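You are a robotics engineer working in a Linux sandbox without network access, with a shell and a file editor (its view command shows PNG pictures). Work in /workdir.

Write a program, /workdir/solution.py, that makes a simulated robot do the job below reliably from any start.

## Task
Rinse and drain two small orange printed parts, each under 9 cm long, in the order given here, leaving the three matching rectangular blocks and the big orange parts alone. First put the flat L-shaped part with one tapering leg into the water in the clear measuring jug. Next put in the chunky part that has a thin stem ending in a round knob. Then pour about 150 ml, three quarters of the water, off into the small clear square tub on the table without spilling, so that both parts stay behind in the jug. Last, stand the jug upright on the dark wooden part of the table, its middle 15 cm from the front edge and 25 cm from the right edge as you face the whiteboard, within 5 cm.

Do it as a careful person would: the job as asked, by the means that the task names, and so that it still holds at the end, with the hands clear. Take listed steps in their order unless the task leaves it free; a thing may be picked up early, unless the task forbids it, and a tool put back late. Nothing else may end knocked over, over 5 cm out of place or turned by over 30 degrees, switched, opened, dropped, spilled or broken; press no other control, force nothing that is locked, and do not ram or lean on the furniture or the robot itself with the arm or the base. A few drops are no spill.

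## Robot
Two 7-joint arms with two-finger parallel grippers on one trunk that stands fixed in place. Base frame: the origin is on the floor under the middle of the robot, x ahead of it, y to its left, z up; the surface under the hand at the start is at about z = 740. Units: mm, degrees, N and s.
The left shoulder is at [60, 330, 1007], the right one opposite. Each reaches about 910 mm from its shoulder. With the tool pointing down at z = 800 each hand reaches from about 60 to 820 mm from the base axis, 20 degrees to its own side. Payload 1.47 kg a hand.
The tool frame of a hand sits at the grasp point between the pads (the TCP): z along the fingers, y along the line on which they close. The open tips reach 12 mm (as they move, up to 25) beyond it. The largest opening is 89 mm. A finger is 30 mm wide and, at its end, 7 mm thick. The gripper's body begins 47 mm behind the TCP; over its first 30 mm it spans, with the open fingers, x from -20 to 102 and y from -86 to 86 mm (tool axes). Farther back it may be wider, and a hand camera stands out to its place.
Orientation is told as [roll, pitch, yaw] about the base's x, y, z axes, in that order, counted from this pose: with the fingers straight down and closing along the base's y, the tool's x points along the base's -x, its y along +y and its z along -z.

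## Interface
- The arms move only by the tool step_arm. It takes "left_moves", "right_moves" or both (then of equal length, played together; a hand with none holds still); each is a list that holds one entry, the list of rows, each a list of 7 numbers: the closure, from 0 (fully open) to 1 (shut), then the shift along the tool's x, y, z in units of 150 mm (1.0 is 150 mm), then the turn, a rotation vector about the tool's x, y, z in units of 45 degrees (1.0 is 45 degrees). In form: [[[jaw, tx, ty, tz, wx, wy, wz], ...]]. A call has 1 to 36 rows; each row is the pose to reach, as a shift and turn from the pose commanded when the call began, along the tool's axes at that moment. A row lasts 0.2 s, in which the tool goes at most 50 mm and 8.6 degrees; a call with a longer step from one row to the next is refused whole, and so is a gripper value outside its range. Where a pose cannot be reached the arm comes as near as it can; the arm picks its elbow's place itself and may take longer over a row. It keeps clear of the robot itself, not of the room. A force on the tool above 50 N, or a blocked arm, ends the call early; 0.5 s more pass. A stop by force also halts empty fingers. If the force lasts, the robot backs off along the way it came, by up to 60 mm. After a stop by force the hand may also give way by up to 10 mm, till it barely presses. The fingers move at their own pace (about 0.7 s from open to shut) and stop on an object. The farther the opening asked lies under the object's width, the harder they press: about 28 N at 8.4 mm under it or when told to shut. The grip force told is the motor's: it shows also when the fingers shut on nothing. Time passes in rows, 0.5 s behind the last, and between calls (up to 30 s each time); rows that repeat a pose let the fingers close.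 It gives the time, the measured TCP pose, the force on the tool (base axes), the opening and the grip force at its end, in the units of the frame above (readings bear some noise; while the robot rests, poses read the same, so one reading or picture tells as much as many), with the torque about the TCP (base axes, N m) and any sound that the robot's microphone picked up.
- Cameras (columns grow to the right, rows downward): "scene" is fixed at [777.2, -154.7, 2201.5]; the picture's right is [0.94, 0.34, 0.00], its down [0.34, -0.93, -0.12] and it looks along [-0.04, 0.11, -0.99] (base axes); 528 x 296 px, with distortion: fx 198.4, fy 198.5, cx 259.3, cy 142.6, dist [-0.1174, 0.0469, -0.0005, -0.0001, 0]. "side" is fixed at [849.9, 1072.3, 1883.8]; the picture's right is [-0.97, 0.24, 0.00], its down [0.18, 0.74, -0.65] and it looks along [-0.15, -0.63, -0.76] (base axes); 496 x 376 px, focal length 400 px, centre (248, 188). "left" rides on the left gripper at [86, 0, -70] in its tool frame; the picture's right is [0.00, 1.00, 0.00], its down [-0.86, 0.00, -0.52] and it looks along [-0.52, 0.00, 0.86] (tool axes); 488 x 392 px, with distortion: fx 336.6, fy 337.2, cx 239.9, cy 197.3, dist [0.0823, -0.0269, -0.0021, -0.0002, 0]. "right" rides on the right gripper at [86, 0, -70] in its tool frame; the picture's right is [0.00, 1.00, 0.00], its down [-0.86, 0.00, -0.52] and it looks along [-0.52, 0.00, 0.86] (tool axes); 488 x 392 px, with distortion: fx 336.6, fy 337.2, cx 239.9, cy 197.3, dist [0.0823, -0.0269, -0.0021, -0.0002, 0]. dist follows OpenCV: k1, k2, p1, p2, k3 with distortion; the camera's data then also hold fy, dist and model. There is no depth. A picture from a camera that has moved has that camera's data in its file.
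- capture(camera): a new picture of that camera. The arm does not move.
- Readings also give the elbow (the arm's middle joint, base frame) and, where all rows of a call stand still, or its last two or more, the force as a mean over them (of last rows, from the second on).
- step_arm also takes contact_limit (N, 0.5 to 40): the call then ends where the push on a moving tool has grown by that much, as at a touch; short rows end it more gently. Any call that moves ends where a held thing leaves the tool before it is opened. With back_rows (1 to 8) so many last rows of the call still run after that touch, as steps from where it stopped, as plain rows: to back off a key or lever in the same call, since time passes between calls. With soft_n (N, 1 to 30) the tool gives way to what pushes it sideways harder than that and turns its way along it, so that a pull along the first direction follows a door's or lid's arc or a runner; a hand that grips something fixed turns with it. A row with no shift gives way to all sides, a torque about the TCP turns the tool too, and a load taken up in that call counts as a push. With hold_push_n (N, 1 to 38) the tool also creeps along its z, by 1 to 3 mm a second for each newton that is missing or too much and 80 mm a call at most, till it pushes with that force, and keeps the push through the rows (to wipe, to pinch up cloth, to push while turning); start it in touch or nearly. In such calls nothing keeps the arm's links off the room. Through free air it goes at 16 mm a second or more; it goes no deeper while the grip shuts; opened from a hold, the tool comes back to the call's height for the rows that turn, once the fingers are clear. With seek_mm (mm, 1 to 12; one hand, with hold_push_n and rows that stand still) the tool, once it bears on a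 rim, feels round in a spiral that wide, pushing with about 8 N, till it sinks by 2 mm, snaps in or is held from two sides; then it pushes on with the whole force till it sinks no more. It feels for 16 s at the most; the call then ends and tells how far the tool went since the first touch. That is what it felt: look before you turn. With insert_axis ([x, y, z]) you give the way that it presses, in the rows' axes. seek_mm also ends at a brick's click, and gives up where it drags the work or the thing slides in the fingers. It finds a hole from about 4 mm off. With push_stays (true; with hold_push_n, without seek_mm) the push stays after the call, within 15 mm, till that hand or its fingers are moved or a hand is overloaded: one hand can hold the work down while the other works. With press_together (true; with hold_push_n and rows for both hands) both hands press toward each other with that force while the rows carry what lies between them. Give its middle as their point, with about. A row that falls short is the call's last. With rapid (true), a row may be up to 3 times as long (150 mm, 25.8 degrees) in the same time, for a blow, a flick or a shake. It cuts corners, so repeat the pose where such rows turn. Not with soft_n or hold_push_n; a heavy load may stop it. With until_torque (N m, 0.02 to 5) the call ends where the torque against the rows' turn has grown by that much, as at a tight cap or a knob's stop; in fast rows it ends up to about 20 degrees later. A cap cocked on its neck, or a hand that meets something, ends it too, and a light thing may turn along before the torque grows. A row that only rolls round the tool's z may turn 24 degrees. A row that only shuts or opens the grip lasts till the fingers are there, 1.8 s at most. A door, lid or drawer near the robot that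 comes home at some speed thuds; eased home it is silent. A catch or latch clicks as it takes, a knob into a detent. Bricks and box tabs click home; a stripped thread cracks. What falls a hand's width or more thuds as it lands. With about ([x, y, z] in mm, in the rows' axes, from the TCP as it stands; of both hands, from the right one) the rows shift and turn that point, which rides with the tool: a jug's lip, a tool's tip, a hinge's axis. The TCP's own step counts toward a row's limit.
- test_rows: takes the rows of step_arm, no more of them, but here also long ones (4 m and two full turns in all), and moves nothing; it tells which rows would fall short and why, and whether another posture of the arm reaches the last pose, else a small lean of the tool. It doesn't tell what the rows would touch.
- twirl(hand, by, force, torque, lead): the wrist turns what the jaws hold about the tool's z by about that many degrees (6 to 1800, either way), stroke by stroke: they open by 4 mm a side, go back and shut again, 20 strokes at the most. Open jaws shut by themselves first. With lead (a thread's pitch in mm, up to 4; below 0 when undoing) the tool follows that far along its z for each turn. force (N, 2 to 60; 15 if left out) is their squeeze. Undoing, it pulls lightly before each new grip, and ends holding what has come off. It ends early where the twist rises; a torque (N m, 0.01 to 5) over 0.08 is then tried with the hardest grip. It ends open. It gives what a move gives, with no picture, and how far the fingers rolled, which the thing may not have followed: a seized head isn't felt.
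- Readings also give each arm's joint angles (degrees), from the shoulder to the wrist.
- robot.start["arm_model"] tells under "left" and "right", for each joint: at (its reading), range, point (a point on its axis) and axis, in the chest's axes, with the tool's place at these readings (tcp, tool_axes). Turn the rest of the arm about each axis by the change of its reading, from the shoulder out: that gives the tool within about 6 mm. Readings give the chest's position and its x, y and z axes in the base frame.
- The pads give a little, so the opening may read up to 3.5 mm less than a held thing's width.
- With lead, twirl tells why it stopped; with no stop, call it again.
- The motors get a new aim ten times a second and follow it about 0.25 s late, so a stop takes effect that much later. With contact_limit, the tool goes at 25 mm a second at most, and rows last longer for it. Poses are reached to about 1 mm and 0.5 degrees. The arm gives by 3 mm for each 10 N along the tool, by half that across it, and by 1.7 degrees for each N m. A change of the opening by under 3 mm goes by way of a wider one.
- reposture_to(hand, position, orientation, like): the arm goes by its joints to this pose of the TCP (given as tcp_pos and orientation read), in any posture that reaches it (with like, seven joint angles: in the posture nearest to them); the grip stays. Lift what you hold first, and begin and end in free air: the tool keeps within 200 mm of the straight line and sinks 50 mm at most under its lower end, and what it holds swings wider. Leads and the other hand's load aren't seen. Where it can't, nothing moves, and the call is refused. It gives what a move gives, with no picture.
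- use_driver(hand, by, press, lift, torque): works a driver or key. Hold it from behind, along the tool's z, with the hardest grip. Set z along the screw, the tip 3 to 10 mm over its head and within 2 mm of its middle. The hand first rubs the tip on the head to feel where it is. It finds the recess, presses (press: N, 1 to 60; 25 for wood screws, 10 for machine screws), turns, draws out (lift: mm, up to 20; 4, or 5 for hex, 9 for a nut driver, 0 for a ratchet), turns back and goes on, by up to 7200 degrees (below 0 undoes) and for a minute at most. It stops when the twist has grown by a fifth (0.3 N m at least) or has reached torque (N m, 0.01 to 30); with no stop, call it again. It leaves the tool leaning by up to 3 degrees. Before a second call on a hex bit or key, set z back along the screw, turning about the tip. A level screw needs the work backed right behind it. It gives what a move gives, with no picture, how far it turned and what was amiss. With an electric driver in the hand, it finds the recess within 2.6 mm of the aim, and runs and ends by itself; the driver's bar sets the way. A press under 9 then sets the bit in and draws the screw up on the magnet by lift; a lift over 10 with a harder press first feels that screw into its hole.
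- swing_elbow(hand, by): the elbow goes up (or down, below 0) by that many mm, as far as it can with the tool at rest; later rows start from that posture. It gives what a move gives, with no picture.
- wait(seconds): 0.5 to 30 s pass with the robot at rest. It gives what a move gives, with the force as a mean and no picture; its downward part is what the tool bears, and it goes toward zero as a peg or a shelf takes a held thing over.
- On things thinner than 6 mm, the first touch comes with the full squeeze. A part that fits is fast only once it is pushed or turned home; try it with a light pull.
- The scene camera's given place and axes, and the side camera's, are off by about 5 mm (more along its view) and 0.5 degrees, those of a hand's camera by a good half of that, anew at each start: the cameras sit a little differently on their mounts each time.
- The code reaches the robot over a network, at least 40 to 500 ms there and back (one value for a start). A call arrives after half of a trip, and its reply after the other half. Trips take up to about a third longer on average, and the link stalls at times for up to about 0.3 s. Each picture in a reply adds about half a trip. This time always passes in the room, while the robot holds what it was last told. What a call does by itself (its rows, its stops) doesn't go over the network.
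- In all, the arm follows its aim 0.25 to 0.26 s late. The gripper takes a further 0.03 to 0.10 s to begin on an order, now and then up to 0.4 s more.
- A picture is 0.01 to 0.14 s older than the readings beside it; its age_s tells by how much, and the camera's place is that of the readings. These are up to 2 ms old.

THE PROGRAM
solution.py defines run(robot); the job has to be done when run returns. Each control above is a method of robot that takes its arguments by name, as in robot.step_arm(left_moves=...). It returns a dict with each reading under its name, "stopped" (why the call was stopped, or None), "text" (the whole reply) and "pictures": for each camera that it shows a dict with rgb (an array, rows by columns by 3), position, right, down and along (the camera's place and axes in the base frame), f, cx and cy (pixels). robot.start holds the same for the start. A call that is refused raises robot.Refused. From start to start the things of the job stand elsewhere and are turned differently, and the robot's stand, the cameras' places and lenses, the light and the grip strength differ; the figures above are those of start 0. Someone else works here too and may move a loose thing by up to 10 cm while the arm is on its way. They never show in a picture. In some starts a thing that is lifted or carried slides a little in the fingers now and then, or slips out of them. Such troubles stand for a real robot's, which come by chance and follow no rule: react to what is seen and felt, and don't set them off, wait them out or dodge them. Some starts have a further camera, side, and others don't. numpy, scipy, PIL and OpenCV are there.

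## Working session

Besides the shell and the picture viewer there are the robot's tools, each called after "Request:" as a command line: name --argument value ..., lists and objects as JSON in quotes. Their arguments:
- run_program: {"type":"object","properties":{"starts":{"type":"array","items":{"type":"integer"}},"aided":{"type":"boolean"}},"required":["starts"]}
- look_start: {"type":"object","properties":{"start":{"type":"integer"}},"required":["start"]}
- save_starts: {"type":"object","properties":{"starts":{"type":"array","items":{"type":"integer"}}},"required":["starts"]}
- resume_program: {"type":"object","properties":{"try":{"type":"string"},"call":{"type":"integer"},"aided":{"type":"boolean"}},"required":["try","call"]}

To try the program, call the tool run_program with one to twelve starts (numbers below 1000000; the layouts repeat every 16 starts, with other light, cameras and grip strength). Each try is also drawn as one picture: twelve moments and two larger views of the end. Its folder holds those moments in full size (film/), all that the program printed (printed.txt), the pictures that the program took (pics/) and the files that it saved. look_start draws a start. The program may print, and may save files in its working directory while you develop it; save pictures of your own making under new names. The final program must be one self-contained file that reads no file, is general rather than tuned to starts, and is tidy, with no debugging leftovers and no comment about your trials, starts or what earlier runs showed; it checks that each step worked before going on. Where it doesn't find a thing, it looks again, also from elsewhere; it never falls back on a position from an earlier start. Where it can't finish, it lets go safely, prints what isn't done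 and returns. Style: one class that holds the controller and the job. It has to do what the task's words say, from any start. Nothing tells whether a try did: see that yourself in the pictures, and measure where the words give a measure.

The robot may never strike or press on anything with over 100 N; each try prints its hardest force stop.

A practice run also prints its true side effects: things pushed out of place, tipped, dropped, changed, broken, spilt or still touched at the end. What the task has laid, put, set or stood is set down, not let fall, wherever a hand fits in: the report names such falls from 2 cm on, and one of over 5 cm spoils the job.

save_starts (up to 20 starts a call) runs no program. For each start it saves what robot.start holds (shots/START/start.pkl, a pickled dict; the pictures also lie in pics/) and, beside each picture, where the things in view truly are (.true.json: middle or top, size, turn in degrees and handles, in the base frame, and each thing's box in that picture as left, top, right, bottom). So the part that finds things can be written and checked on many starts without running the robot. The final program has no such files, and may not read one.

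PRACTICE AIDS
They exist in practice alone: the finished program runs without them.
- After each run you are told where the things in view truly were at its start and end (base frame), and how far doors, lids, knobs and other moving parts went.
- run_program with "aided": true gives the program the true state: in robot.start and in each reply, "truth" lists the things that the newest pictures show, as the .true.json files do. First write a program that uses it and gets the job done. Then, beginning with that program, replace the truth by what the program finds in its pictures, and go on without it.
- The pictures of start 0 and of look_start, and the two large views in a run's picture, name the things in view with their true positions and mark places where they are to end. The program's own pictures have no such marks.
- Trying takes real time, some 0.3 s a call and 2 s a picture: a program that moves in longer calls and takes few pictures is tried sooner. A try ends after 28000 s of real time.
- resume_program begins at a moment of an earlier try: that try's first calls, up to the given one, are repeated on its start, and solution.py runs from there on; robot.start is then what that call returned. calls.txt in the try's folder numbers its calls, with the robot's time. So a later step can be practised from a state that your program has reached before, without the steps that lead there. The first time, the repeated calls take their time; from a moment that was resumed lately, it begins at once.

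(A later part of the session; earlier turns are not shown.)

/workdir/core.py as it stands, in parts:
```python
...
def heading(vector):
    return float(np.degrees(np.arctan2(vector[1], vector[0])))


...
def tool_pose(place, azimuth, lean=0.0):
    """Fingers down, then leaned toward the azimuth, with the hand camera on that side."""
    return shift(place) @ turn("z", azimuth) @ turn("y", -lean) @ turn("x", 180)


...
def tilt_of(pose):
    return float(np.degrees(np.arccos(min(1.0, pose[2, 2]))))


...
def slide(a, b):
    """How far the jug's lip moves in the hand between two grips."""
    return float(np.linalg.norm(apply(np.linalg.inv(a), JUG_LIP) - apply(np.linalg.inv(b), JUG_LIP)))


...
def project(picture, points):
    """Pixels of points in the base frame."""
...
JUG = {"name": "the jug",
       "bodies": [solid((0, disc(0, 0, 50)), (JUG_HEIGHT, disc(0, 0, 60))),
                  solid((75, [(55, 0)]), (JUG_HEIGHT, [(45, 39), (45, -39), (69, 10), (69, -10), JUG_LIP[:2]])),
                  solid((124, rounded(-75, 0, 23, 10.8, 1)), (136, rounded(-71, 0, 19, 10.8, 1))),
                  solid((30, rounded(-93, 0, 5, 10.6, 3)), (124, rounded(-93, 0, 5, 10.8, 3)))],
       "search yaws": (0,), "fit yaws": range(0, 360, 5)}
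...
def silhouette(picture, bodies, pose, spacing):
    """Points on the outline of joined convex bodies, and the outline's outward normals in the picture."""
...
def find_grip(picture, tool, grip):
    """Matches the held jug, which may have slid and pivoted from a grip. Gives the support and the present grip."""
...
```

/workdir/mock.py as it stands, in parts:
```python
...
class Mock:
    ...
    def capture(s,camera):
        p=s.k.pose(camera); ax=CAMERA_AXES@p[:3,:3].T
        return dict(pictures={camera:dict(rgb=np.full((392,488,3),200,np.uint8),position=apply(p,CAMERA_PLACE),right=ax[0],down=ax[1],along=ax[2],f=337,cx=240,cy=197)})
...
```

Request:
run_program --starts '[53,54,55,56,57,58,59,60,61,62,63,64]'

```text
start 53: the program ran to its end; ended at 468 s after 125 calls; force stops 0; side effects: none; picture: runs/026_start53/film.png
truly, at the start (base frame, mm): printed gripper finger middle [699.0, 187.0, 747.0], turned -64.0 degrees; measuring jug middle [482.0, -125.0, 812.0], turned -90.0 degrees; printed pivot arm middle [762.0, -188.0, 753.0], turned 162.0 degrees; empty parts tub middle [467.0, 218.0, 782.0], turned 82.0 degrees; work table top [763.0, 90.0, 740.0], turned -90.0 degrees; rubber stud cap middle [674.0, 626.0, 765.0], turned -176.0 degrees; reset lever middle [701.0, 628.0, 771.0], turned to 0.3 degrees (shut 0.0, open 35.0); trip button middle [711.0, 600.0, 776.0], slid to -0.0 (shut 0.0, open 3.0); circuit breaker middle [707.0, 616.0, 757.0], turned -176.0 degrees; rubber stud cap middle [741.0, 605.0, 765.0], turned -176.0 degrees
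truly, at the end (base frame, mm): printed gripper finger middle [398.0, -258.0, 764.0], turned -115.0 degrees; measuring jug middle [431.0, -273.0, 812.0], turned -30.0 degrees; printed pivot arm middle [396.0, -259.0, 788.0], turned -178.0 degrees; empty parts tub middle [467.0, 218.0, 782.0], turned 82.0 degrees; work table top [763.0, 90.0, 740.0], turned -90.0 degrees
truly, parts that move: reset lever turns from 0 (shut) to 35 (open) degrees: 0.3 at the start, 0.3 to 0.3 on the way, 0.3 at the end; trip button slides from 0 (shut) to 3 (open) mm: -0 at the start, -0 to -0 on the way, -0 at the end; block three brass insert slides from 0 (shut) to 4 (open) mm: 0 at the start, 0 to 0 on the way, 0 at the end; block two brass insert slides from 0 (shut) to 4 (open) mm: 0 at the start, 0 to 0 on the way, 0 at the end; block one brass insert slides from 0 (shut) to 4 (open) mm: 0 at the start, 0 to 0 on the way, 0 at the end; motor six rotor turns from 0 (shut) to 360 (open) degrees: 0 at the start, 0 to 0 on the way, 0 at the end
The job is done. By weight, 145 ml were poured off.

start 54: the program ran to its end; ended at 405 s after 118 calls; force stops 0; side effects: none; picture: runs/026_start54/film.png
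truly, at the start (base frame, mm): printed gripper finger middle [674.0, 323.0, 747.0], turned -8.0 degrees; measuring jug middle [432.0, -225.0, 812.0], turned -90.0 degrees; printed pivot arm middle [832.0, -274.0, 753.0], turned 11.0 degrees; empty parts tub middle [393.0, 84.0, 782.0], turned -141.0 degrees; work table top [712.0, -10.0, 740.0], turned -90.0 degrees; block two brass insert middle [500.0, 35.0, 757.0], slid to 0.0 (shut 0.0, open 4.0); block one brass insert middle [500.0, 100.0, 757.0], slid to 0.0 (shut 0.0, open 4.0); block three brass insert middle [500.0, -30.0, 757.0], slid to 0.0 (shut 0.0, open 4.0); printed mount block middle [500.0, 35.0, 748.0], turned -95.0 degrees; printed mount block middle [500.0, 100.0, 748.0], turned -86.0 degrees; printed mount block middle [500.0, -30.0, 748.0], turned -87.0 degrees; new ring bearing middle [512.0, 190.0, 743.0], turned -90.0 degrees; cycloid disc middle [512.0, 280.0, 744.0], turned -90.0 degrees
truly, at the end (base frame, mm): printed gripper finger middle [395.0, -349.0, 759.0], turned 4.0 degrees; measuring jug middle [387.0, -371.0, 812.0], turned -68.0 degrees; printed pivot arm middle [365.0, -351.0, 763.0], turned -156.0 degrees; empty parts tub middle [393.0, 84.0, 782.0], turned -141.0 degrees; work table top [712.0, -10.0, 740.0], turned -90.0 degrees; rubber stud cap middle [624.0, 526.0, 765.0], turned -176.0 degrees
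truly, parts that move: block two brass insert slides from 0 (shut) to 4 (open) mm: 0 at the start, 0 to 0 on the way, 0 at the end; block one brass insert slides from 0 (shut) to 4 (open) mm: 0 at the start, 0 to 0 on the way, 0 at the end; block three brass insert slides from 0 (shut) to 4 (open) mm: 0 at the start, 0 to 0 on the way, 0 at the end; trip button slides from 0 (shut) to 3 (open) mm: -0 at the start, -0 to -0 on the way, -0 at the end; reset lever turns from 0 (shut) to 35 (open) degrees: 0.3 at the start, 0.3 to 0.3 on the way, 0.3 at the end; press carriage slides from 0 (shut) to 32 (open) mm: -0 at the start, -0 to -0 on the way, -0 at the end
The job is done. By weight, 144 ml were poured off.

start 55: the program ran to its end; ended at 540 s after 157 calls; force stops 0; side effects: none; picture: runs/026_start55/film.png
truly, at the start (base frame, mm): printed gripper finger middle [744.0, 389.0, 747.0], turned 132.0 degrees; measuring jug middle [482.0, -25.0, 812.0], turned -90.0 degrees; printed pivot arm middle [695.0, 46.0, 753.0], turned -23.0 degrees; empty parts tub middle [453.0, 117.0, 782.0], turned -75.0 degrees; work table top [763.0, 190.0, 740.0], turned -90.0 degrees
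truly, at the end (base frame, mm): printed gripper finger middle [439.0, -139.0, 759.0], turned -4.0 degrees; measuring jug middle [428.0, -174.0, 812.0], turned -109.0 degrees; printed pivot arm middle [440.0, -175.0, 754.0], turned 77.0 degrees; empty parts tub middle [453.0, 117.0, 782.0], turned -75.0 degrees; work table top [763.0, 190.0, 740.0], turned -90.0 degrees; harness wire middle [582.0, -571.0, 772.0]; cycloid disc middle [562.0, 480.0, 744.0], turned -90.0 degrees; harness wire middle [568.0, -576.0, 756.0]; harness wire middle [593.0, -595.0, 772.0]
truly, parts that move: block three brass insert slides from 0 (shut) to 4 (open) mm: 0 at the start, 0 to 0 on the way, 0 at the end; block two brass insert slides from 0 (shut) to 4 (open) mm: 0 at the start, 0 to 0 on the way, 0 at the end; block one brass insert slides from 0 (shut) to 4 (open) mm: 0 at the start, 0 to 0 on the way, 0 at the end; motor six rotor turns from 0 (shut) to 360 (open) degrees: 0 at the start, 0 to 0 on the way, 0 at the end; trip button slides from 0 (shut) to 3 (open) mm: -0 at the start, -0 to -0 on the way, -0 at the end
The job is done. By weight, 145 ml were poured off.

start 56: the program ran to its end; ended at 411 s after 117 calls; force stops 0; side effects: none; picture: runs/026_start56/film.png
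truly, at the start (base frame, mm): printed gripper finger middle [608.0, 322.0, 747.0], turned 4.0 degrees; measuring jug middle [420.0, -119.0, 812.0], turned 128.0 degrees; printed pivot arm middle [849.0, -128.0, 753.0], turned -90.0 degrees; empty parts tub middle [396.0, 66.0, 782.0], turned -51.0 degrees; work table top [713.0, 90.0, 740.0], turned -90.0 degrees
truly, at the end (base frame, mm): printed gripper finger middle [385.0, -303.0, 759.0], turned -152.0 degrees; measuring jug middle [381.0, -268.0, 812.0], turned 87.0 degrees; printed pivot arm middle [360.0, -291.0, 777.0], turned -154.0 degrees; empty parts tub middle [396.0, 66.0, 782.0], turned -51.0 degrees; work table top [713.0, 90.0, 740.0], turned -90.0 degrees; cycloid disc middle [512.0, 380.0, 744.0], turned -90.0 degrees; harness wire middle [532.0, -671.0, 772.0]
truly, parts that move: block two brass insert slides from 0 (shut) to 4 (open) mm: 0 at the start, 0 to 0 on the way, 0 at the end; block one brass insert slides from 0 (shut) to 4 (open) mm: 0 at the start, 0 to 0 on the way, 0 at the end; block three brass insert slides from 0 (shut) to 4 (open) mm: 0 at the start, 0 to 0 on the way, 0 at the end; motor six rotor turns from 0 (shut) to 360 (open) degrees: 0 at the start, 0 to 0 on the way, 0 at the end; iron heat key slides from 0 (shut) to 2 (open) mm: -0 at the start, -0 to -0 on the way, -0 at the end; press carriage slides from 0 (shut) to 32 (open) mm: -0 at the start, -0 to -0 on the way, -0 at the end
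The job is done. By weight, 146 ml were poured off.

start 57: the program ran to its end; ended at 443 s after 128 calls; force stops 0; side effects: none; picture: runs/026_start57/film.png
truly, at the start (base frame, mm): printed gripper finger middle [715.0, 346.0, 747.0], turned -152.0 degrees; measuring jug middle [482.0, -75.0, 812.0], turned -90.0 degrees; printed pivot arm middle [690.0, -33.0, 753.0], turned -141.0 degrees; empty parts tub middle [448.0, 229.0, 782.0], turned -80.0 degrees; work table top [763.0, 140.0, 740.0], turned -90.0 degrees
truly, at the end (base frame, mm): printed gripper finger middle [454.0, -207.0, 763.0], turned 105.0 degrees; measuring jug middle [432.0, -227.0, 812.0], turned -129.0 degrees; printed pivot arm middle [429.0, -210.0, 767.0], turned 102.0 degrees; empty parts tub middle [448.0, 229.0, 782.0], turned -80.0 degrees; work table top [763.0, 140.0, 740.0], turned -90.0 degrees; cycloid disc middle [562.0, 430.0, 744.0], turned -90.0 degrees; harness wire middle [582.0, -621.0, 772.0]
truly, parts that move: block two brass insert slides from 0 (shut) to 4 (open) mm: 0 at the start, 0 to 0 on the way, 0 at the end; block three brass insert slides from 0 (shut) to 4 (open) mm: 0 at the start, 0 to 0 on the way, 0 at the end; block one brass insert slides from 0 (shut) to 4 (open) mm: 0 at the start, 0 to 0 on the way, 0 at the end; motor six rotor turns from 0 (shut) to 360 (open) degrees: 0 at the start, 0 to 0 on the way, 0 at the end
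The job is done. By weight, 144 ml were poured off.

start 58: the program ran to its end; ended at 478 s after 132 calls; force stops 0; side effects: none; picture: runs/026_start58/film.png
truly, at the start (base frame, mm): printed gripper finger middle [754.0, 336.0, 747.0], turned -80.0 degrees; measuring jug middle [482.0, -125.0, 812.0], turned -90.0 degrees; printed pivot arm middle [786.0, -158.0, 753.0], turned -105.0 degrees; empty parts tub middle [421.0, 183.0, 782.0], turned -121.0 degrees; work table top [763.0, 90.0, 740.0], turned -90.0 degrees
truly, at the end (base frame, mm): printed gripper finger middle [423.0, -294.0, 763.0], turned -23.0 degrees; measuring jug middle [425.0, -265.0, 812.0], turned 71.0 degrees; printed pivot arm middle [396.0, -288.0, 790.0], turned 38.0 degrees; empty parts tub middle [421.0, 183.0, 782.0], turned -121.0 degrees; work table top [763.0, 90.0, 740.0], turned -90.0 degrees
truly, parts that move: block three brass insert slides from 0 (shut) to 4 (open) mm: 0 at the start, 0 to 0 on the way, 0 at the end; block two brass insert slides from 0 (shut) to 4 (open) mm: 0 at the start, 0 to 0 on the way, 0 at the end; block one brass insert slides from 0 (shut) to 4 (open) mm: 0 at the start, 0 to 0 on the way, 0 at the end; motor six rotor turns from 0 (shut) to 360 (open) degrees: 0 at the start, 0 to 0 on the way, 0 at the end; press carriage slides from 0 (shut) to 32 (open) mm: -0 at the start, -0 to -0 on the way, -0 at the end
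The job is done. By weight, 146 ml were poured off.

start 59: the program ran to its end; ended at 519 s after 149 calls; force stops 0; side effects: none; picture: runs/026_start59/film.png
truly, at the start (base frame, mm): printed gripper finger middle [626.0, 292.0, 747.0], turned 179.0 degrees; measuring jug middle [482.0, -25.0, 812.0], turned -90.0 degrees; printed pivot arm middle [813.0, -64.0, 753.0], turned -29.0 degrees; empty parts tub middle [444.0, 191.0, 782.0], turned -16.0 degrees; work table top [763.0, 190.0, 740.0], turned -90.0 degrees; signal wire middle [594.0, -16.0, 741.0]
truly, at the end (base frame, mm): printed gripper finger middle [438.0, -170.0, 751.0], turned 91.0 degrees; measuring jug middle [417.0, -172.0, 812.0], turned -110.0 degrees; printed pivot arm middle [409.0, -134.0, 776.0], turned -27.0 degrees; empty parts tub middle [444.0, 191.0, 782.0], turned -16.0 degrees; work table top [763.0, 190.0, 740.0], turned -90.0 degrees; harness wire middle [582.0, -571.0, 772.0]; cycloid disc middle [562.0, 480.0, 744.0], turned -90.0 degrees; harness wire middle [568.0, -576.0, 756.0]; harness wire middle [593.0, -595.0, 772.0]; new ring bearing middle [562.0, 390.0, 743.0], turned -90.0 degrees
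truly, parts that move: block three brass insert slides from 0 (shut) to 4 (open) mm: 0 at the start, 0 to 0 on the way, 0 at the end; block two brass insert slides from 0 (shut) to 4 (open) mm: 0 at the start, 0 to 0 on the way, 0 at the end; block one brass insert slides from 0 (shut) to 4 (open) mm: 0 at the start, 0 to 0 on the way, 0 at the end; motor six rotor turns from 0 (shut) to 360 (open) degrees: 0 at the start, 0 to 0 on the way, 0 at the end
The job is done. By weight, 148 ml were poured off.

start 60: the program ran to its end; ended at 584 s after 161 calls; force stops 0; side effects: none; picture: runs/026_start60/film.png
truly, at the start (base frame, mm): printed gripper finger middle [647.0, 353.0, 747.0], turned 132.0 degrees; measuring jug middle [432.0, -75.0, 812.0], turned -90.0 degrees; printed pivot arm middle [789.0, -96.0, 753.0], turned 154.0 degrees; empty parts tub middle [404.0, 84.0, 782.0], turned 169.0 degrees; work table top [713.0, 140.0, 740.0], turned -90.0 degrees; block two brass insert middle [500.0, 185.0, 757.0], slid to 0.0 (shut 0.0, open 4.0); block one brass insert middle [500.0, 250.0, 757.0], slid to 0.0 (shut 0.0, open 4.0); printed mount block middle [500.0, 185.0, 748.0], turned -95.0 degrees; block three brass insert middle [500.0, 120.0, 757.0], slid to 0.0 (shut 0.0, open 4.0); printed mount block middle [500.0, 250.0, 748.0], turned -86.0 degrees; printed mount block middle [500.0, 120.0, 748.0], turned -87.0 degrees; new ring bearing middle [512.0, 340.0, 743.0], turned -90.0 degrees
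truly, at the end (base frame, mm): printed gripper finger middle [393.0, -195.0, 761.0], turned 7.0 degrees; measuring jug middle [372.0, -228.0, 812.0], turned -126.0 degrees; printed pivot arm middle [379.0, -238.0, 757.0], turned 113.0 degrees; empty parts tub middle [404.0, 84.0, 782.0], turned 169.0 degrees; work table top [713.0, 140.0, 740.0], turned -90.0 degrees; cycloid disc middle [512.0, 430.0, 744.0], turned -90.0 degrees; harness wire middle [532.0, -621.0, 772.0]; harness wire middle [518.0, -626.0, 756.0]; harness wire middle [542.0, -609.0, 755.0]; new ring bearing middle [512.0, 340.0, 743.0], turned -90.0 degrees
truly, parts that move: block two brass insert slides from 0 (shut) to 4 (open) mm: 0 at the start, 0 to 0 on the way, 0 at the end; block one brass insert slides from 0 (shut) to 4 (open) mm: 0 at the start, 0 to 0 on the way, 0 at the end; block three brass insert slides from 0 (shut) to 4 (open) mm: 0 at the start, 0 to 0 on the way, 0 at the end; motor six rotor turns from 0 (shut) to 360 (open) degrees: 0 at the start, 0 to 0 on the way, 0 at the end; iron heat key slides from 0 (shut) to 2 (open) mm: -0 at the start, -0 to -0 on the way, -0 at the end; press carriage slides from 0 (shut) to 32 (open) mm: -0 at the start, -0 to -0 on the way, -0 at the end; iron power key slides from 0 (shut) to 2 (open) mm: -0 at the start, -0 to -0 on the way, -0 at the end
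The job is done. By weight, 153 ml were poured off.

start 61: the program ran to its end; ended at 288 s after 98 calls; force stops 0; side effects: jug tipped; spilled 195 ml or g; parts tub was pushed out of place; jug was dropped, not set down; something was spilt; picture: runs/026_start61/film.png
truly, at the start (base frame, mm): printed gripper finger middle [629.0, 372.0, 747.0], turned 6.0 degrees; measuring jug middle [418.0, 3.0, 812.0], turned 67.0 degrees; printed pivot arm middle [658.0, 18.0, 753.0], turned 23.0 degrees; empty parts tub middle [370.0, 160.0, 782.0], turned 179.0 degrees; work table top [713.0, 190.0, 740.0], turned -90.0 degrees; signal wire middle [544.0, -16.0, 741.0]; signal wire middle [546.0, -14.0, 741.0]
truly, at the end (base frame, mm): printed gripper finger middle [426.0, -80.0, 747.0], turned -114.0 degrees; measuring jug middle [512.0, 49.0, 788.0], turned -4.0 degrees; printed pivot arm middle [481.0, 10.0, 765.0], turned 50.0 degrees; empty parts tub middle [349.0, 339.0, 782.0], turned -139.0 degrees; work table top [713.0, 190.0, 740.0], turned -90.0 degrees; harness wire middle [532.0, -571.0, 772.0]; cycloid disc middle [512.0, 480.0, 744.0], turned -90.0 degrees; heat shrink pack middle [667.0, -640.0, 872.0], turned -90.0 degrees; harness wire middle [543.0, -595.0, 772.0]; harness wire middle [518.0, -576.0, 756.0]; harness wire middle [540.0, -607.0, 767.0]; harness wire middle [542.0, -559.0, 755.0]; new ring bearing middle [512.0, 390.0, 743.0], turned -90.0 degrees; harness wire middle [531.0, -649.0, 773.0]
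truly, parts that move: block three brass insert slides from 0 (shut) to 4 (open) mm: 0 at the start, 0 to 0 on the way, 0 at the end; block two brass insert slides from 0 (shut) to 4 (open) mm: 0 at the start, 0 to 0 on the way, 0 at the end; block one brass insert slides from 0 (shut) to 4 (open) mm: 0 at the start, 0 to 0 on the way, 0 at the end; motor six rotor turns from 0 (shut) to 360 (open) degrees: 0 at the start, 0 to 0 on the way, 0 at the end; iron heat key slides from 0 (shut) to 2 (open) mm: -0 at the start, -0 to -0 on the way, -0 at the end
Stopped: the jug is not to be seen standing on the table. Not done: pour the water off; stand the jug at its place; check the result.
The jug slipped out of the hand on the way and may have splashed.

start 62: the program ran to its end; ended at 641 s after 191 calls; force stops 0; side effects: none; picture: runs/026_start62/film.png
truly, at the start (base frame, mm): printed gripper finger middle [663.0, 214.0, 747.0], turned 150.0 degrees; measuring jug middle [425.0, -120.0, 812.0], turned 62.0 degrees; printed pivot arm middle [632.0, -116.0, 753.0], turned 12.0 degrees; empty parts tub middle [398.0, 228.0, 782.0], turned -49.0 degrees; work table top [713.0, 90.0, 740.0], turned -90.0 degrees; block two brass insert middle [500.0, 135.0, 757.0], slid to 0.0 (shut 0.0, open 4.0); block one brass insert middle [500.0, 200.0, 757.0], slid to 0.0 (shut 0.0, open 4.0); block three brass insert middle [500.0, 70.0, 757.0], slid to 0.0 (shut 0.0, open 4.0); printed mount block middle [500.0, 135.0, 748.0], turned -95.0 degrees; signal wire middle [544.0, -116.0, 741.0]; signal wire middle [546.0, -114.0, 741.0]; printed mount block middle [500.0, 200.0, 748.0], turned -86.0 degrees; printed mount block middle [500.0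, 70.0, 748.0], turned -87.0 degrees; bus adapter board middle [611.0, -220.0, 746.0], turned 164.0 degrees; new ring bearing middle [512.0, 290.0, 743.0], turned -90.0 degrees
truly, at the end (base frame, mm): printed gripper finger middle [374.0, -302.0, 759.0], turned -173.0 degrees; measuring jug middle [378.0, -266.0, 812.0], turned 79.0 degrees; printed pivot arm middle [373.0, -256.0, 757.0], turned -53.0 degrees; empty parts tub middle [398.0, 228.0, 782.0], turned -49.0 degrees; work table top [713.0, 90.0, 740.0], turned -90.0 degrees; cycloid disc middle [512.0, 380.0, 744.0], turned -90.0 degrees; harness wire middle [532.0, -671.0, 772.0]
truly, parts that move: block two brass insert slides from 0 (shut) to 4 (open) mm: 0 at the start, 0 to 0 on the way, 0 at the end; block one brass insert slides from 0 (shut) to 4 (open) mm: 0 at the start, 0 to 0 on the way, 0 at the end; block three brass insert slides from 0 (shut) to 4 (open) mm: 0 at the start, 0 to 0 on the way, 0 at the end; motor six rotor turns from 0 (shut) to 360 (open) degrees: 0 at the start, 0 to 0 on the way, 0 at the end; iron heat key slides from 0 (shut) to 2 (open) mm: -0 at the start, -0 to -0 on the way, -0 at the end
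The job is done. By weight, 149 ml were poured off.
The jug slipped out of the hand on the way and may have splashed.

start 63: the program ran to its end; ended at 454 s after 131 calls; force stops 0; side effects: none; picture: runs/026_start63/film.png
truly, at the start (base frame, mm): printed gripper finger middle [747.0, 271.0, 747.0], turned 29.0 degrees; measuring jug middle [532.0, -75.0, 812.0], turned -90.0 degrees; printed pivot arm middle [826.0, -111.0, 753.0], turned 97.0 degrees; empty parts tub middle [464.0, 86.0, 782.0], turned 137.0 degrees; work table top [813.0, 140.0, 740.0], turned -90.0 degrees
truly, at the end (base frame, mm): printed gripper finger middle [473.0, -206.0, 759.0], turned 17.0 degrees; measuring jug middle [477.0, -226.0, 812.0], turned -48.0 degrees; printed pivot arm middle [449.0, -220.0, 764.0], turned -126.0 degrees; empty parts tub middle [464.0, 86.0, 782.0], turned 137.0 degrees; work table top [813.0, 140.0, 740.0], turned -90.0 degrees
truly, parts that move: block three brass insert slides from 0 (shut) to 4 (open) mm: 0 at the start, 0 to 0 on the way, 0 at the end; block two brass insert slides from 0 (shut) to 4 (open) mm: 0 at the start, 0 to 0 on the way, 0 at the end; block one brass insert slides from 0 (shut) to 4 (open) mm: 0 at the start, 0 to 0 on the way, 0 at the end; motor six rotor turns from 0 (shut) to 360 (open) degrees: 0 at the start, 0 to 0 on the way, 0 at the end
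The job is done. By weight, 155 ml were poured off.

start 64: the program ran to its end; ended at 464 s after 132 calls; force stops 0; side effects: none; picture: runs/026_start64/film.png
truly, at the start (base frame, mm): printed gripper finger middle [684.0, 448.0, 747.0], turned -92.0 degrees; measuring jug middle [482.0, -25.0, 812.0], turned -90.0 degrees; printed pivot arm middle [679.0, 2.0, 753.0], turned -21.0 degrees; empty parts tub middle [457.0, 135.0, 782.0], turned -2.0 degrees; work table top [763.0, 190.0, 740.0], turned -90.0 degrees; block two brass insert middle [550.0, 235.0, 757.0], slid to 0.0 (shut 0.0, open 4.0); block three brass insert middle [550.0, 170.0, 757.0], slid to 0.0 (shut 0.0, open 4.0); printed mount block middle [550.0, 235.0, 748.0], turned -95.0 degrees; printed mount block middle [550.0, 300.0, 748.0], turned -86.0 degrees; printed mount block middle [550.0, 170.0, 748.0], turned -87.0 degrees; new ring bearing middle [562.0, 390.0, 743.0], turned -90.0 degrees
truly, at the end (base frame, mm): printed gripper finger middle [444.0, -139.0, 767.0], turned 37.0 degrees; measuring jug middle [427.0, -174.0, 812.0], turned -130.0 degrees; printed pivot arm middle [454.0, -161.0, 777.0], turned -57.0 degrees; empty parts tub middle [457.0, 135.0, 782.0], turned -2.0 degrees; work table top [763.0, 190.0, 740.0], turned -90.0 degrees; harness wire middle [582.0, -571.0, 772.0]; cycloid disc middle [562.0, 480.0, 744.0], turned -90.0 degrees; harness wire middle [568.0, -576.0, 756.0]; harness wire middle [593.0, -595.0, 772.0]
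truly, parts that move: block two brass insert slides from 0 (shut) to 4 (open) mm: 0 at the start, 0 to 0 on the way, 0 at the end; block three brass insert slides from 0 (shut) to 4 (open) mm: 0 at the start, 0 to 0 on the way, 0 at the end; block one brass insert slides from 0 (shut) to 4 (open) mm: 0 at the start, 0 to 0 on the way, 0 at the end; motor six rotor turns from 0 (shut) to 360 (open) degrees: 0 at the start, 0 to 0 on the way, 0 at the end
The job is done. By weight, 146 ml were poured off.
```

```bash
cd /workdir; sed -n 60,98p runs/026_start61/calls.txt | tr '\n' ';'; echo; ls runs/026_start61/pics | grep png | tr '\n' ' '; ls runs/026_start61/film
```

```text
60 181.3 s capture;61 198.1 s reposture_to;62 199.6 s step_arm;63 199.7 s capture;64 200.4 s capture;65 201.1 s capture;66 204.7 s reposture_to;67 209.2 s step_arm;68 209.3 s capture;69 213.3 s step_arm;70 217.5 s step_arm;71 218.8 s step_arm;72 218.9 s capture;73 224.7 s step_arm;74 226.8 s wait;75 230.3 s step_arm;76 230.4 s capture;77 238.1 s step_arm;78 240.7 s step_arm;79 243.1 s step_arm;80 244.1 s step_arm;81 246.5 s step_arm;82 246.6 s capture;83 250.6 s step_arm;84 250.8 s capture;85 254.0 s step_arm;86 254.3 s capture;87 259.6 s step_arm;88 259.7 s capture;89 264.9 s reposture_to;90 266.8 s reposture_to;91 266.9 s capture;92 272.5 s step_arm;93 275.1 s step_arm;94 275.3 s capture;95 280.5 s step_arm;96 283.2 s step_arm;97 283.3 s capture;98 288.1 s step_arm;
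000_left.png 000_right.png 000_scene.png 000_side.png 004_left.png 007_left.png 009_left.png 012_left.png 014_left.png 019_left.png 030_left.png 033_left.png 041_left.png 045_right.png 050_right.png 060_right.png 063_right.png 070_right.png 072_right.png 075_right.png 077_right.png 080_right.png 084_right.png 085_scene.png 086_side.png 089_left.png 094_left.png 099_left.png 106_left.png 108_left.png 111_left.png 113_left.png 117_right.png 120_left.png 124_right.png 00_0s.png
01_22s.png
02_46s.png
03_66s.png
04_87s.png
05_113s.png
06_137s.png
07_159s.png
08_198s.png
09_225s.png
10_251s.png
11_288s.png
```

View /workdir/runs/026_start61/film.png

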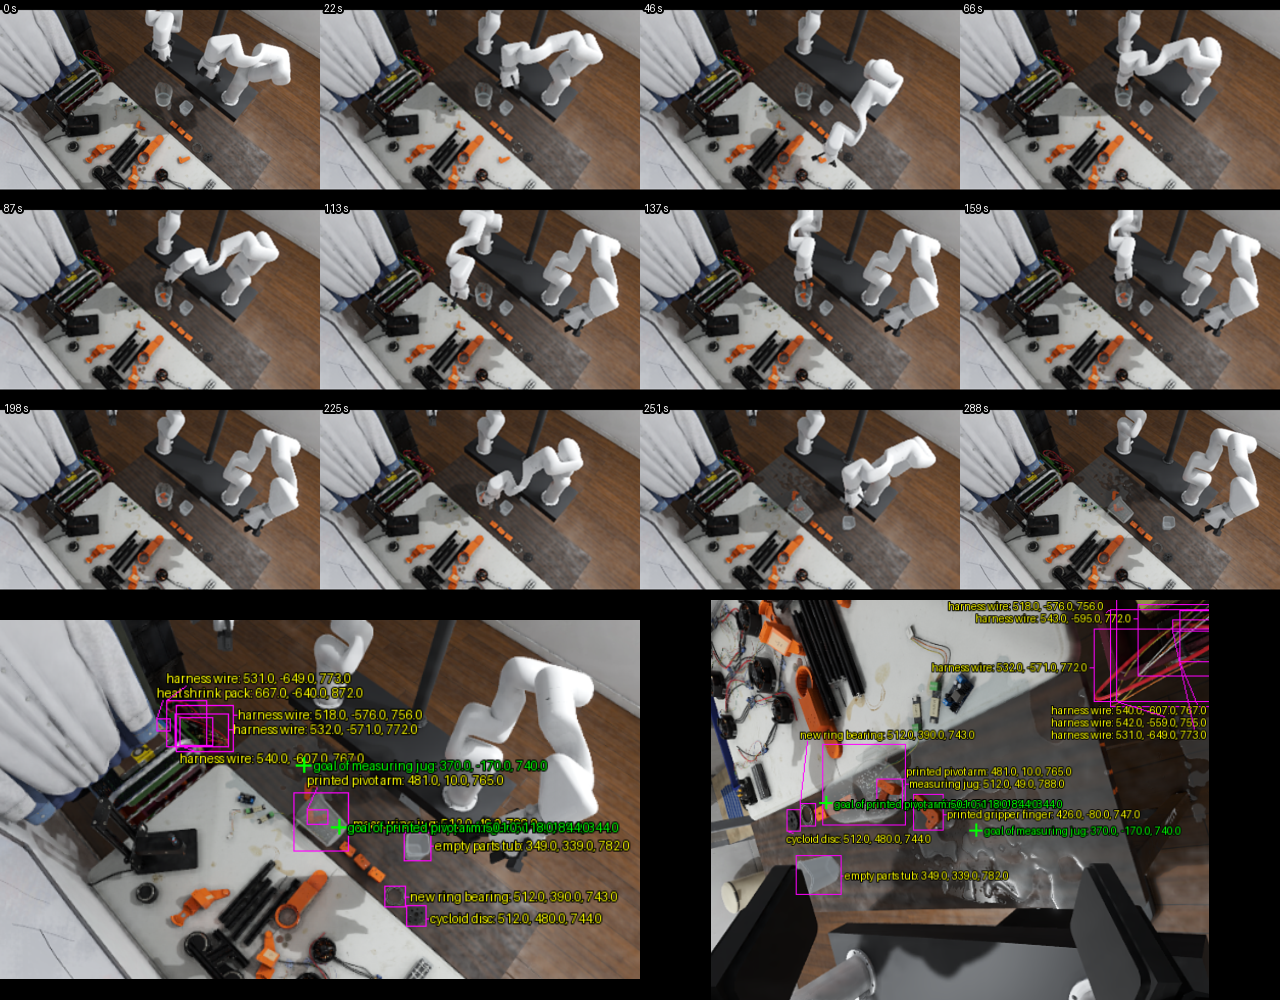

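```bash
cd /workdir && cat > g1.py <<'EOF'
import sys,json,cv2,numpy as np,glob
sys.path.insert(0,'/workdir')
import core as S
def load(f):
    j=json.load(open(f[:-4]+'.json')); p={k:(np.array(v) if isinstance(v,list) else v) for k,v in j.items()}; p['rgb']=cv2.imread(f)[...,::-1].copy(); return p
def tool_of(p):
    R=np.column_stack([p['right'],p['down'],p['along']])@S.CAMERA_AXES; R=S.Rotation.from_matrix(R).as_matrix()
    T=np.eye(4); T[:3,:3]=R; T[:3,3]=p['position']-R@S.CAMERA_PLACE; return T
if __name__=='__main__':
    tiles=[]
    for a in sys.argv[1:]:
        run,idx=a.split(':')
        for i in idx.split(','):
            f=glob.glob(f'runs/{run}/pics/{int(i):03d}_*.png')[0]; p=load(f); T=tool_of(p)
            g0=S.tool_pose((-69,0,124),180,-8); sup,g=S.find_grip(p,T,g0); jug=T@np.linalg.inv(g)
            print(f,'tool',T[:3,3].round(),'sup %.2f grip (%.0f %.0f lean %.0f) slide %.0f tilt %.0f az %.0f'%(sup,g[0,3],g[2,3],np.degrees(np.arctan2(g[0,2],-g[2,2])),S.slide(g,g0),S.tilt_of(jug),S.heading(jug[:3,1])-90))
            im=p['rgb'][...,::-1].copy()
            for u in S.project(p,S.silhouette(p,S.JUG['bodies'],jug,12)[0]): cv2.circle(im,tuple(int(x) for x in u),1,(0,255,0),-1)
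            tiles.append(im)
    while len(tiles)%3: tiles.append(0*tiles[0])
    cv2.imwrite('v/s.png',np.vstack([np.hstack(tiles[i:i+3]) for i in range(0,len(tiles),3)]))
EOF
python3 g1.py 026_start61:89,94,99; ls runs/026_start62/pics | grep png | tr '\n' ' ' | cut -c300-; sed -n 60,135p runs/026_start62/calls.txt | sed 's/ s / /; s/step_arm/S/; s/capture/C/' | tr '\n' ';'
```

```text
runs/026_start61/pics/089_left.png tool [437.  73. 934.] sup 0.86 grip (-83 176 lean 10) slide 58 tilt 2 az -111
runs/026_start61/pics/094_left.png tool [434.  63. 864.] sup 0.86 grip (-74 110 lean 11) slide 9 tilt 3 az -111
runs/026_start61/pics/099_left.png tool [ 403.  -16. 1021.] sup 0.83 grip (-74 111 lean 10) slide 9 tilt 37 az -111
2_left.png 084_scene.png 085_side.png 088_right.png 093_right.png 098_right.png 101_right.png 103_right.png 106_right.png 108_right.png 116_right.png 118_right.png 119_left.png 121_scene.png 122_side.png 125_right.png 130_right.png 139_right.png 141_right.png 142_left.png 143_scene.png 144_side.png 147_right.png 152_right.png 155_right.png 157_right.png 160_right.png 167_right.png 170_right.png 171_left.png 172_scene.png 173_side.png 176_right.png 180_right.png 185_right.png 187_right.png 188_left.png 192_left.png 193_right.png 199_right.png 204_right.png 209_right.png 216_right.png 218_right.png 220_right.png 227_right.png 230_right.png 
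60 189.1 C;61 204.5 C;62 205.3 C;63 205.9 C;64 210.6 S;65 215.2 S;66 215.5 C;67 219.2 S;68 223.5 S;69 225.1 S;70 225.3 C;71 231.5 S;72 233.9 wait;73 237.5 S;74 237.8 C;75 247.2 S;76 247.4 C;77 256.3 S;78 256.6 C;79 266.7 S;80 267.0 C;81 272.4 S;82 272.7 C;83 277.9 S;84 279.3 S;85 282.1 S;86 283.3 S;87 285.6 S;88 288.8 S;89 289.1 C;90 293.5 S;91 293.7 C;92 298.5 C;93 299.1 C;94 299.9 C;95 303.4 S;96 308.0 S;97 308.3 C;98 312.0 S;99 316.4 S;100 317.9 S;101 318.2 C;102 323.0 S;103 325.2 wait;104 328.1 S;105 329.7 S;106 332.2 S;107 333.4 S;108 337.3 S;109 337.5 C;110 342.3 S;111 342.6 C;112 349.2 C;113 350.1 C;114 350.8 C;115 354.8 S;116 359.4 S;117 359.6 C;118 363.5 S;119 367.7 S;120 369.2 S;121 369.5 C;122 375.0 S;123 377.2 wait;124 377.5 C;125 383.4 S;126 383.6 C;127 388.8 S;128 389.1 C;129 395.4 S;130 396.9 S;131 399.5 S;132 400.6 S;133 402.9 S;134 406.7 S;135 406.9 C;
```

View /workdir/v/s.png

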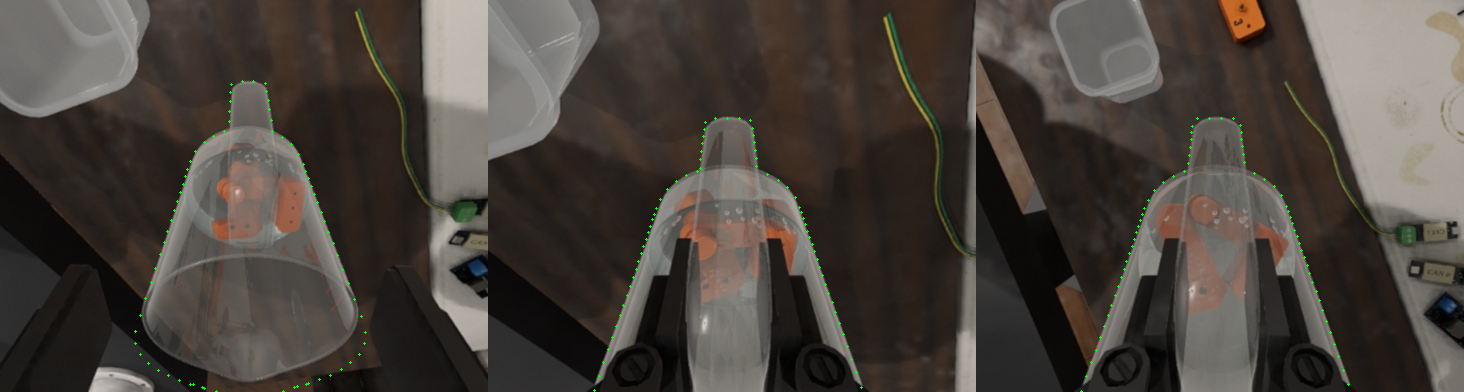

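```bash
cd /workdir && cp solution.py final_026.py && cat > solution.py <<'EOF'
def run(robot):
    print(robot.start["text"][:1500])
    for cam in ("side", "right"):
        robot.capture(camera=cam)
EOF
```

```text
(no output)
```

Request:
resume_program --try "026_start61" --call 77

```text
start 61: the program ran to its end; ended at 237 s after 2 calls; force stops 0; side effects: spilled 19 ml or g; parts tub was pushed out of place; jug was dropped, not set down; something was spilt; picture: runs/027_start61/film.png
truly, at the start (base frame, mm): printed gripper finger middle [629.0, 372.0, 747.0], turned 6.0 degrees; measuring jug middle [418.0, 3.0, 812.0], turned 67.0 degrees; printed pivot arm middle [658.0, 18.0, 753.0], turned 23.0 degrees; empty parts tub middle [370.0, 160.0, 782.0], turned 179.0 degrees; work table top [713.0, 190.0, 740.0], turned -90.0 degrees; signal wire middle [544.0, -16.0, 741.0]; signal wire middle [546.0, -14.0, 741.0]
truly, at the end (base frame, mm): printed gripper finger middle [406.0, 194.0, 769.0], turned -37.0 degrees; measuring jug middle [433.0, 211.0, 812.0], turned 63.0 degrees; printed pivot arm middle [435.0, 197.0, 772.0], turned 49.0 degrees; empty parts tub middle [348.0, 316.0, 782.0], turned -165.0 degrees; work table top [713.0, 190.0, 740.0], turned -90.0 degrees; printed mount block middle [500.0, 235.0, 748.0], turned -95.0 degrees; printed mount block middle [500.0, 170.0, 748.0], turned -87.0 degrees; printed mount block middle [500.0, 300.0, 748.0], turned -86.0 degrees; new ring bearing middle [512.0, 390.0, 743.0], turned -90.0 degrees; signal wire middle [546.0, -14.0, 741.0]; signal wire middle [544.0, -16.0, 741.0]; cycloid disc middle [512.0, 480.0, 744.0], turned -90.0 degrees; long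 printed link middle [726.0, 178.0, 759.0], turned -175.0 degrees; harness wire middle [532.0, -571.0, 772.0]; heat shrink pack middle [667.0, -640.0, 872.0], turned -90.0 degrees; harness wire middle [543.0, -595.0, 772.0]
truly, parts that move: block three brass insert slides from 0 (shut) to 4 (open) mm: 0 at the start, 0 to 0 on the way, 0 at the end; block two brass insert slides from 0 (shut) to 4 (open) mm: 0 at the start, 0 to 0 on the way, 0 at the end; motor six rotor turns from 0 (shut) to 360 (open) degrees: 0 at the start, 0 to 0 on the way, 0 at the end
time: 237.0
left_tcp_pos: [412.5, 222.4, 1020.9]
left_orientation: [0.1, 27.3, -110.9]
left_force: [0.7, 1.6, -0.5]
left_moment: [-0.17, 0.02, -0.01]
left_gripper_width: 0.1
left_gripper_force: 21.0
left_joint angles: [40.0, -18.8, -5.9, 129.3, -29.2, 78.0, 112.0]
left_elbow: [29.8, 363.8, 1301.2]
right_tcp_pos: [395.0, -482.9, 1156.2]
right_orientation: [-40.5, 14.1, 148.2]
right_force: [-1.1, 0.7, -0.4]
right_moment: [-0.04, -0.01, -0.05]
right_gripper_width: 88.7
right_gripper_force: 0.1
right_joint angles: [-20.5, -29.6, -21.9, 122.4, 31.9, 80.8, -17.7]
right_elbow: [-43.9, -311.9, 1286.7]
left joints allow a turn about the tool's z of: [320.0, -70.0]
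chest position: [-0.1, 0.6, 1007.1]
chest axes: [[1.0, 0.0002, 0.0], [-0.0002, 1.0, -0.0007], [0.0, 0.0007, 1.0]]
stopped in row 13 (left hand): the held thing left the tool; the commanded pose is now the measured one
```

```bash
cd /workdir && cp final_026.py solution.py; ls runs/027_start61/pics runs/027_start61/film; python3 - <<'EOF'
import cv2,glob,numpy as np
fs=sorted(glob.glob('/workdir/runs/027_start61/pics/*.png')); print(fs)
ims=[cv2.resize(cv2.imread(f),None,fx=1.6,fy=1.6,interpolation=cv2.INTER_CUBIC) for f in fs[-4:]]
H=max(i.shape[0] for i in ims); W=max(i.shape[1] for i in ims)
ims=[np.pad(i,((0,H-i.shape[0]),(0,W-i.shape[1]),(0,0))) for i in ims]
while len(ims)%2: ims.append(0*ims[0])
cv2.imwrite('/workdir/v/s.png',np.vstack([np.hstack(ims[i:i+2]) for i in range(0,len(ims),2)]))
EOF
```

```text
runs/027_start61/film:
00_0s.png
01_13s.png
02_45s.png
03_59s.png
04_74s.png
05_86s.png
06_120s.png
07_137s.png
08_158s.png
09_180s.png
10_224s.png
11_237s.png

runs/027_start61/pics:
103_side.json
103_side.png
104_right.json
104_right.png
['/workdir/runs/027_start61/pics/103_side.png', '/workdir/runs/027_start61/pics/104_right.png']
```

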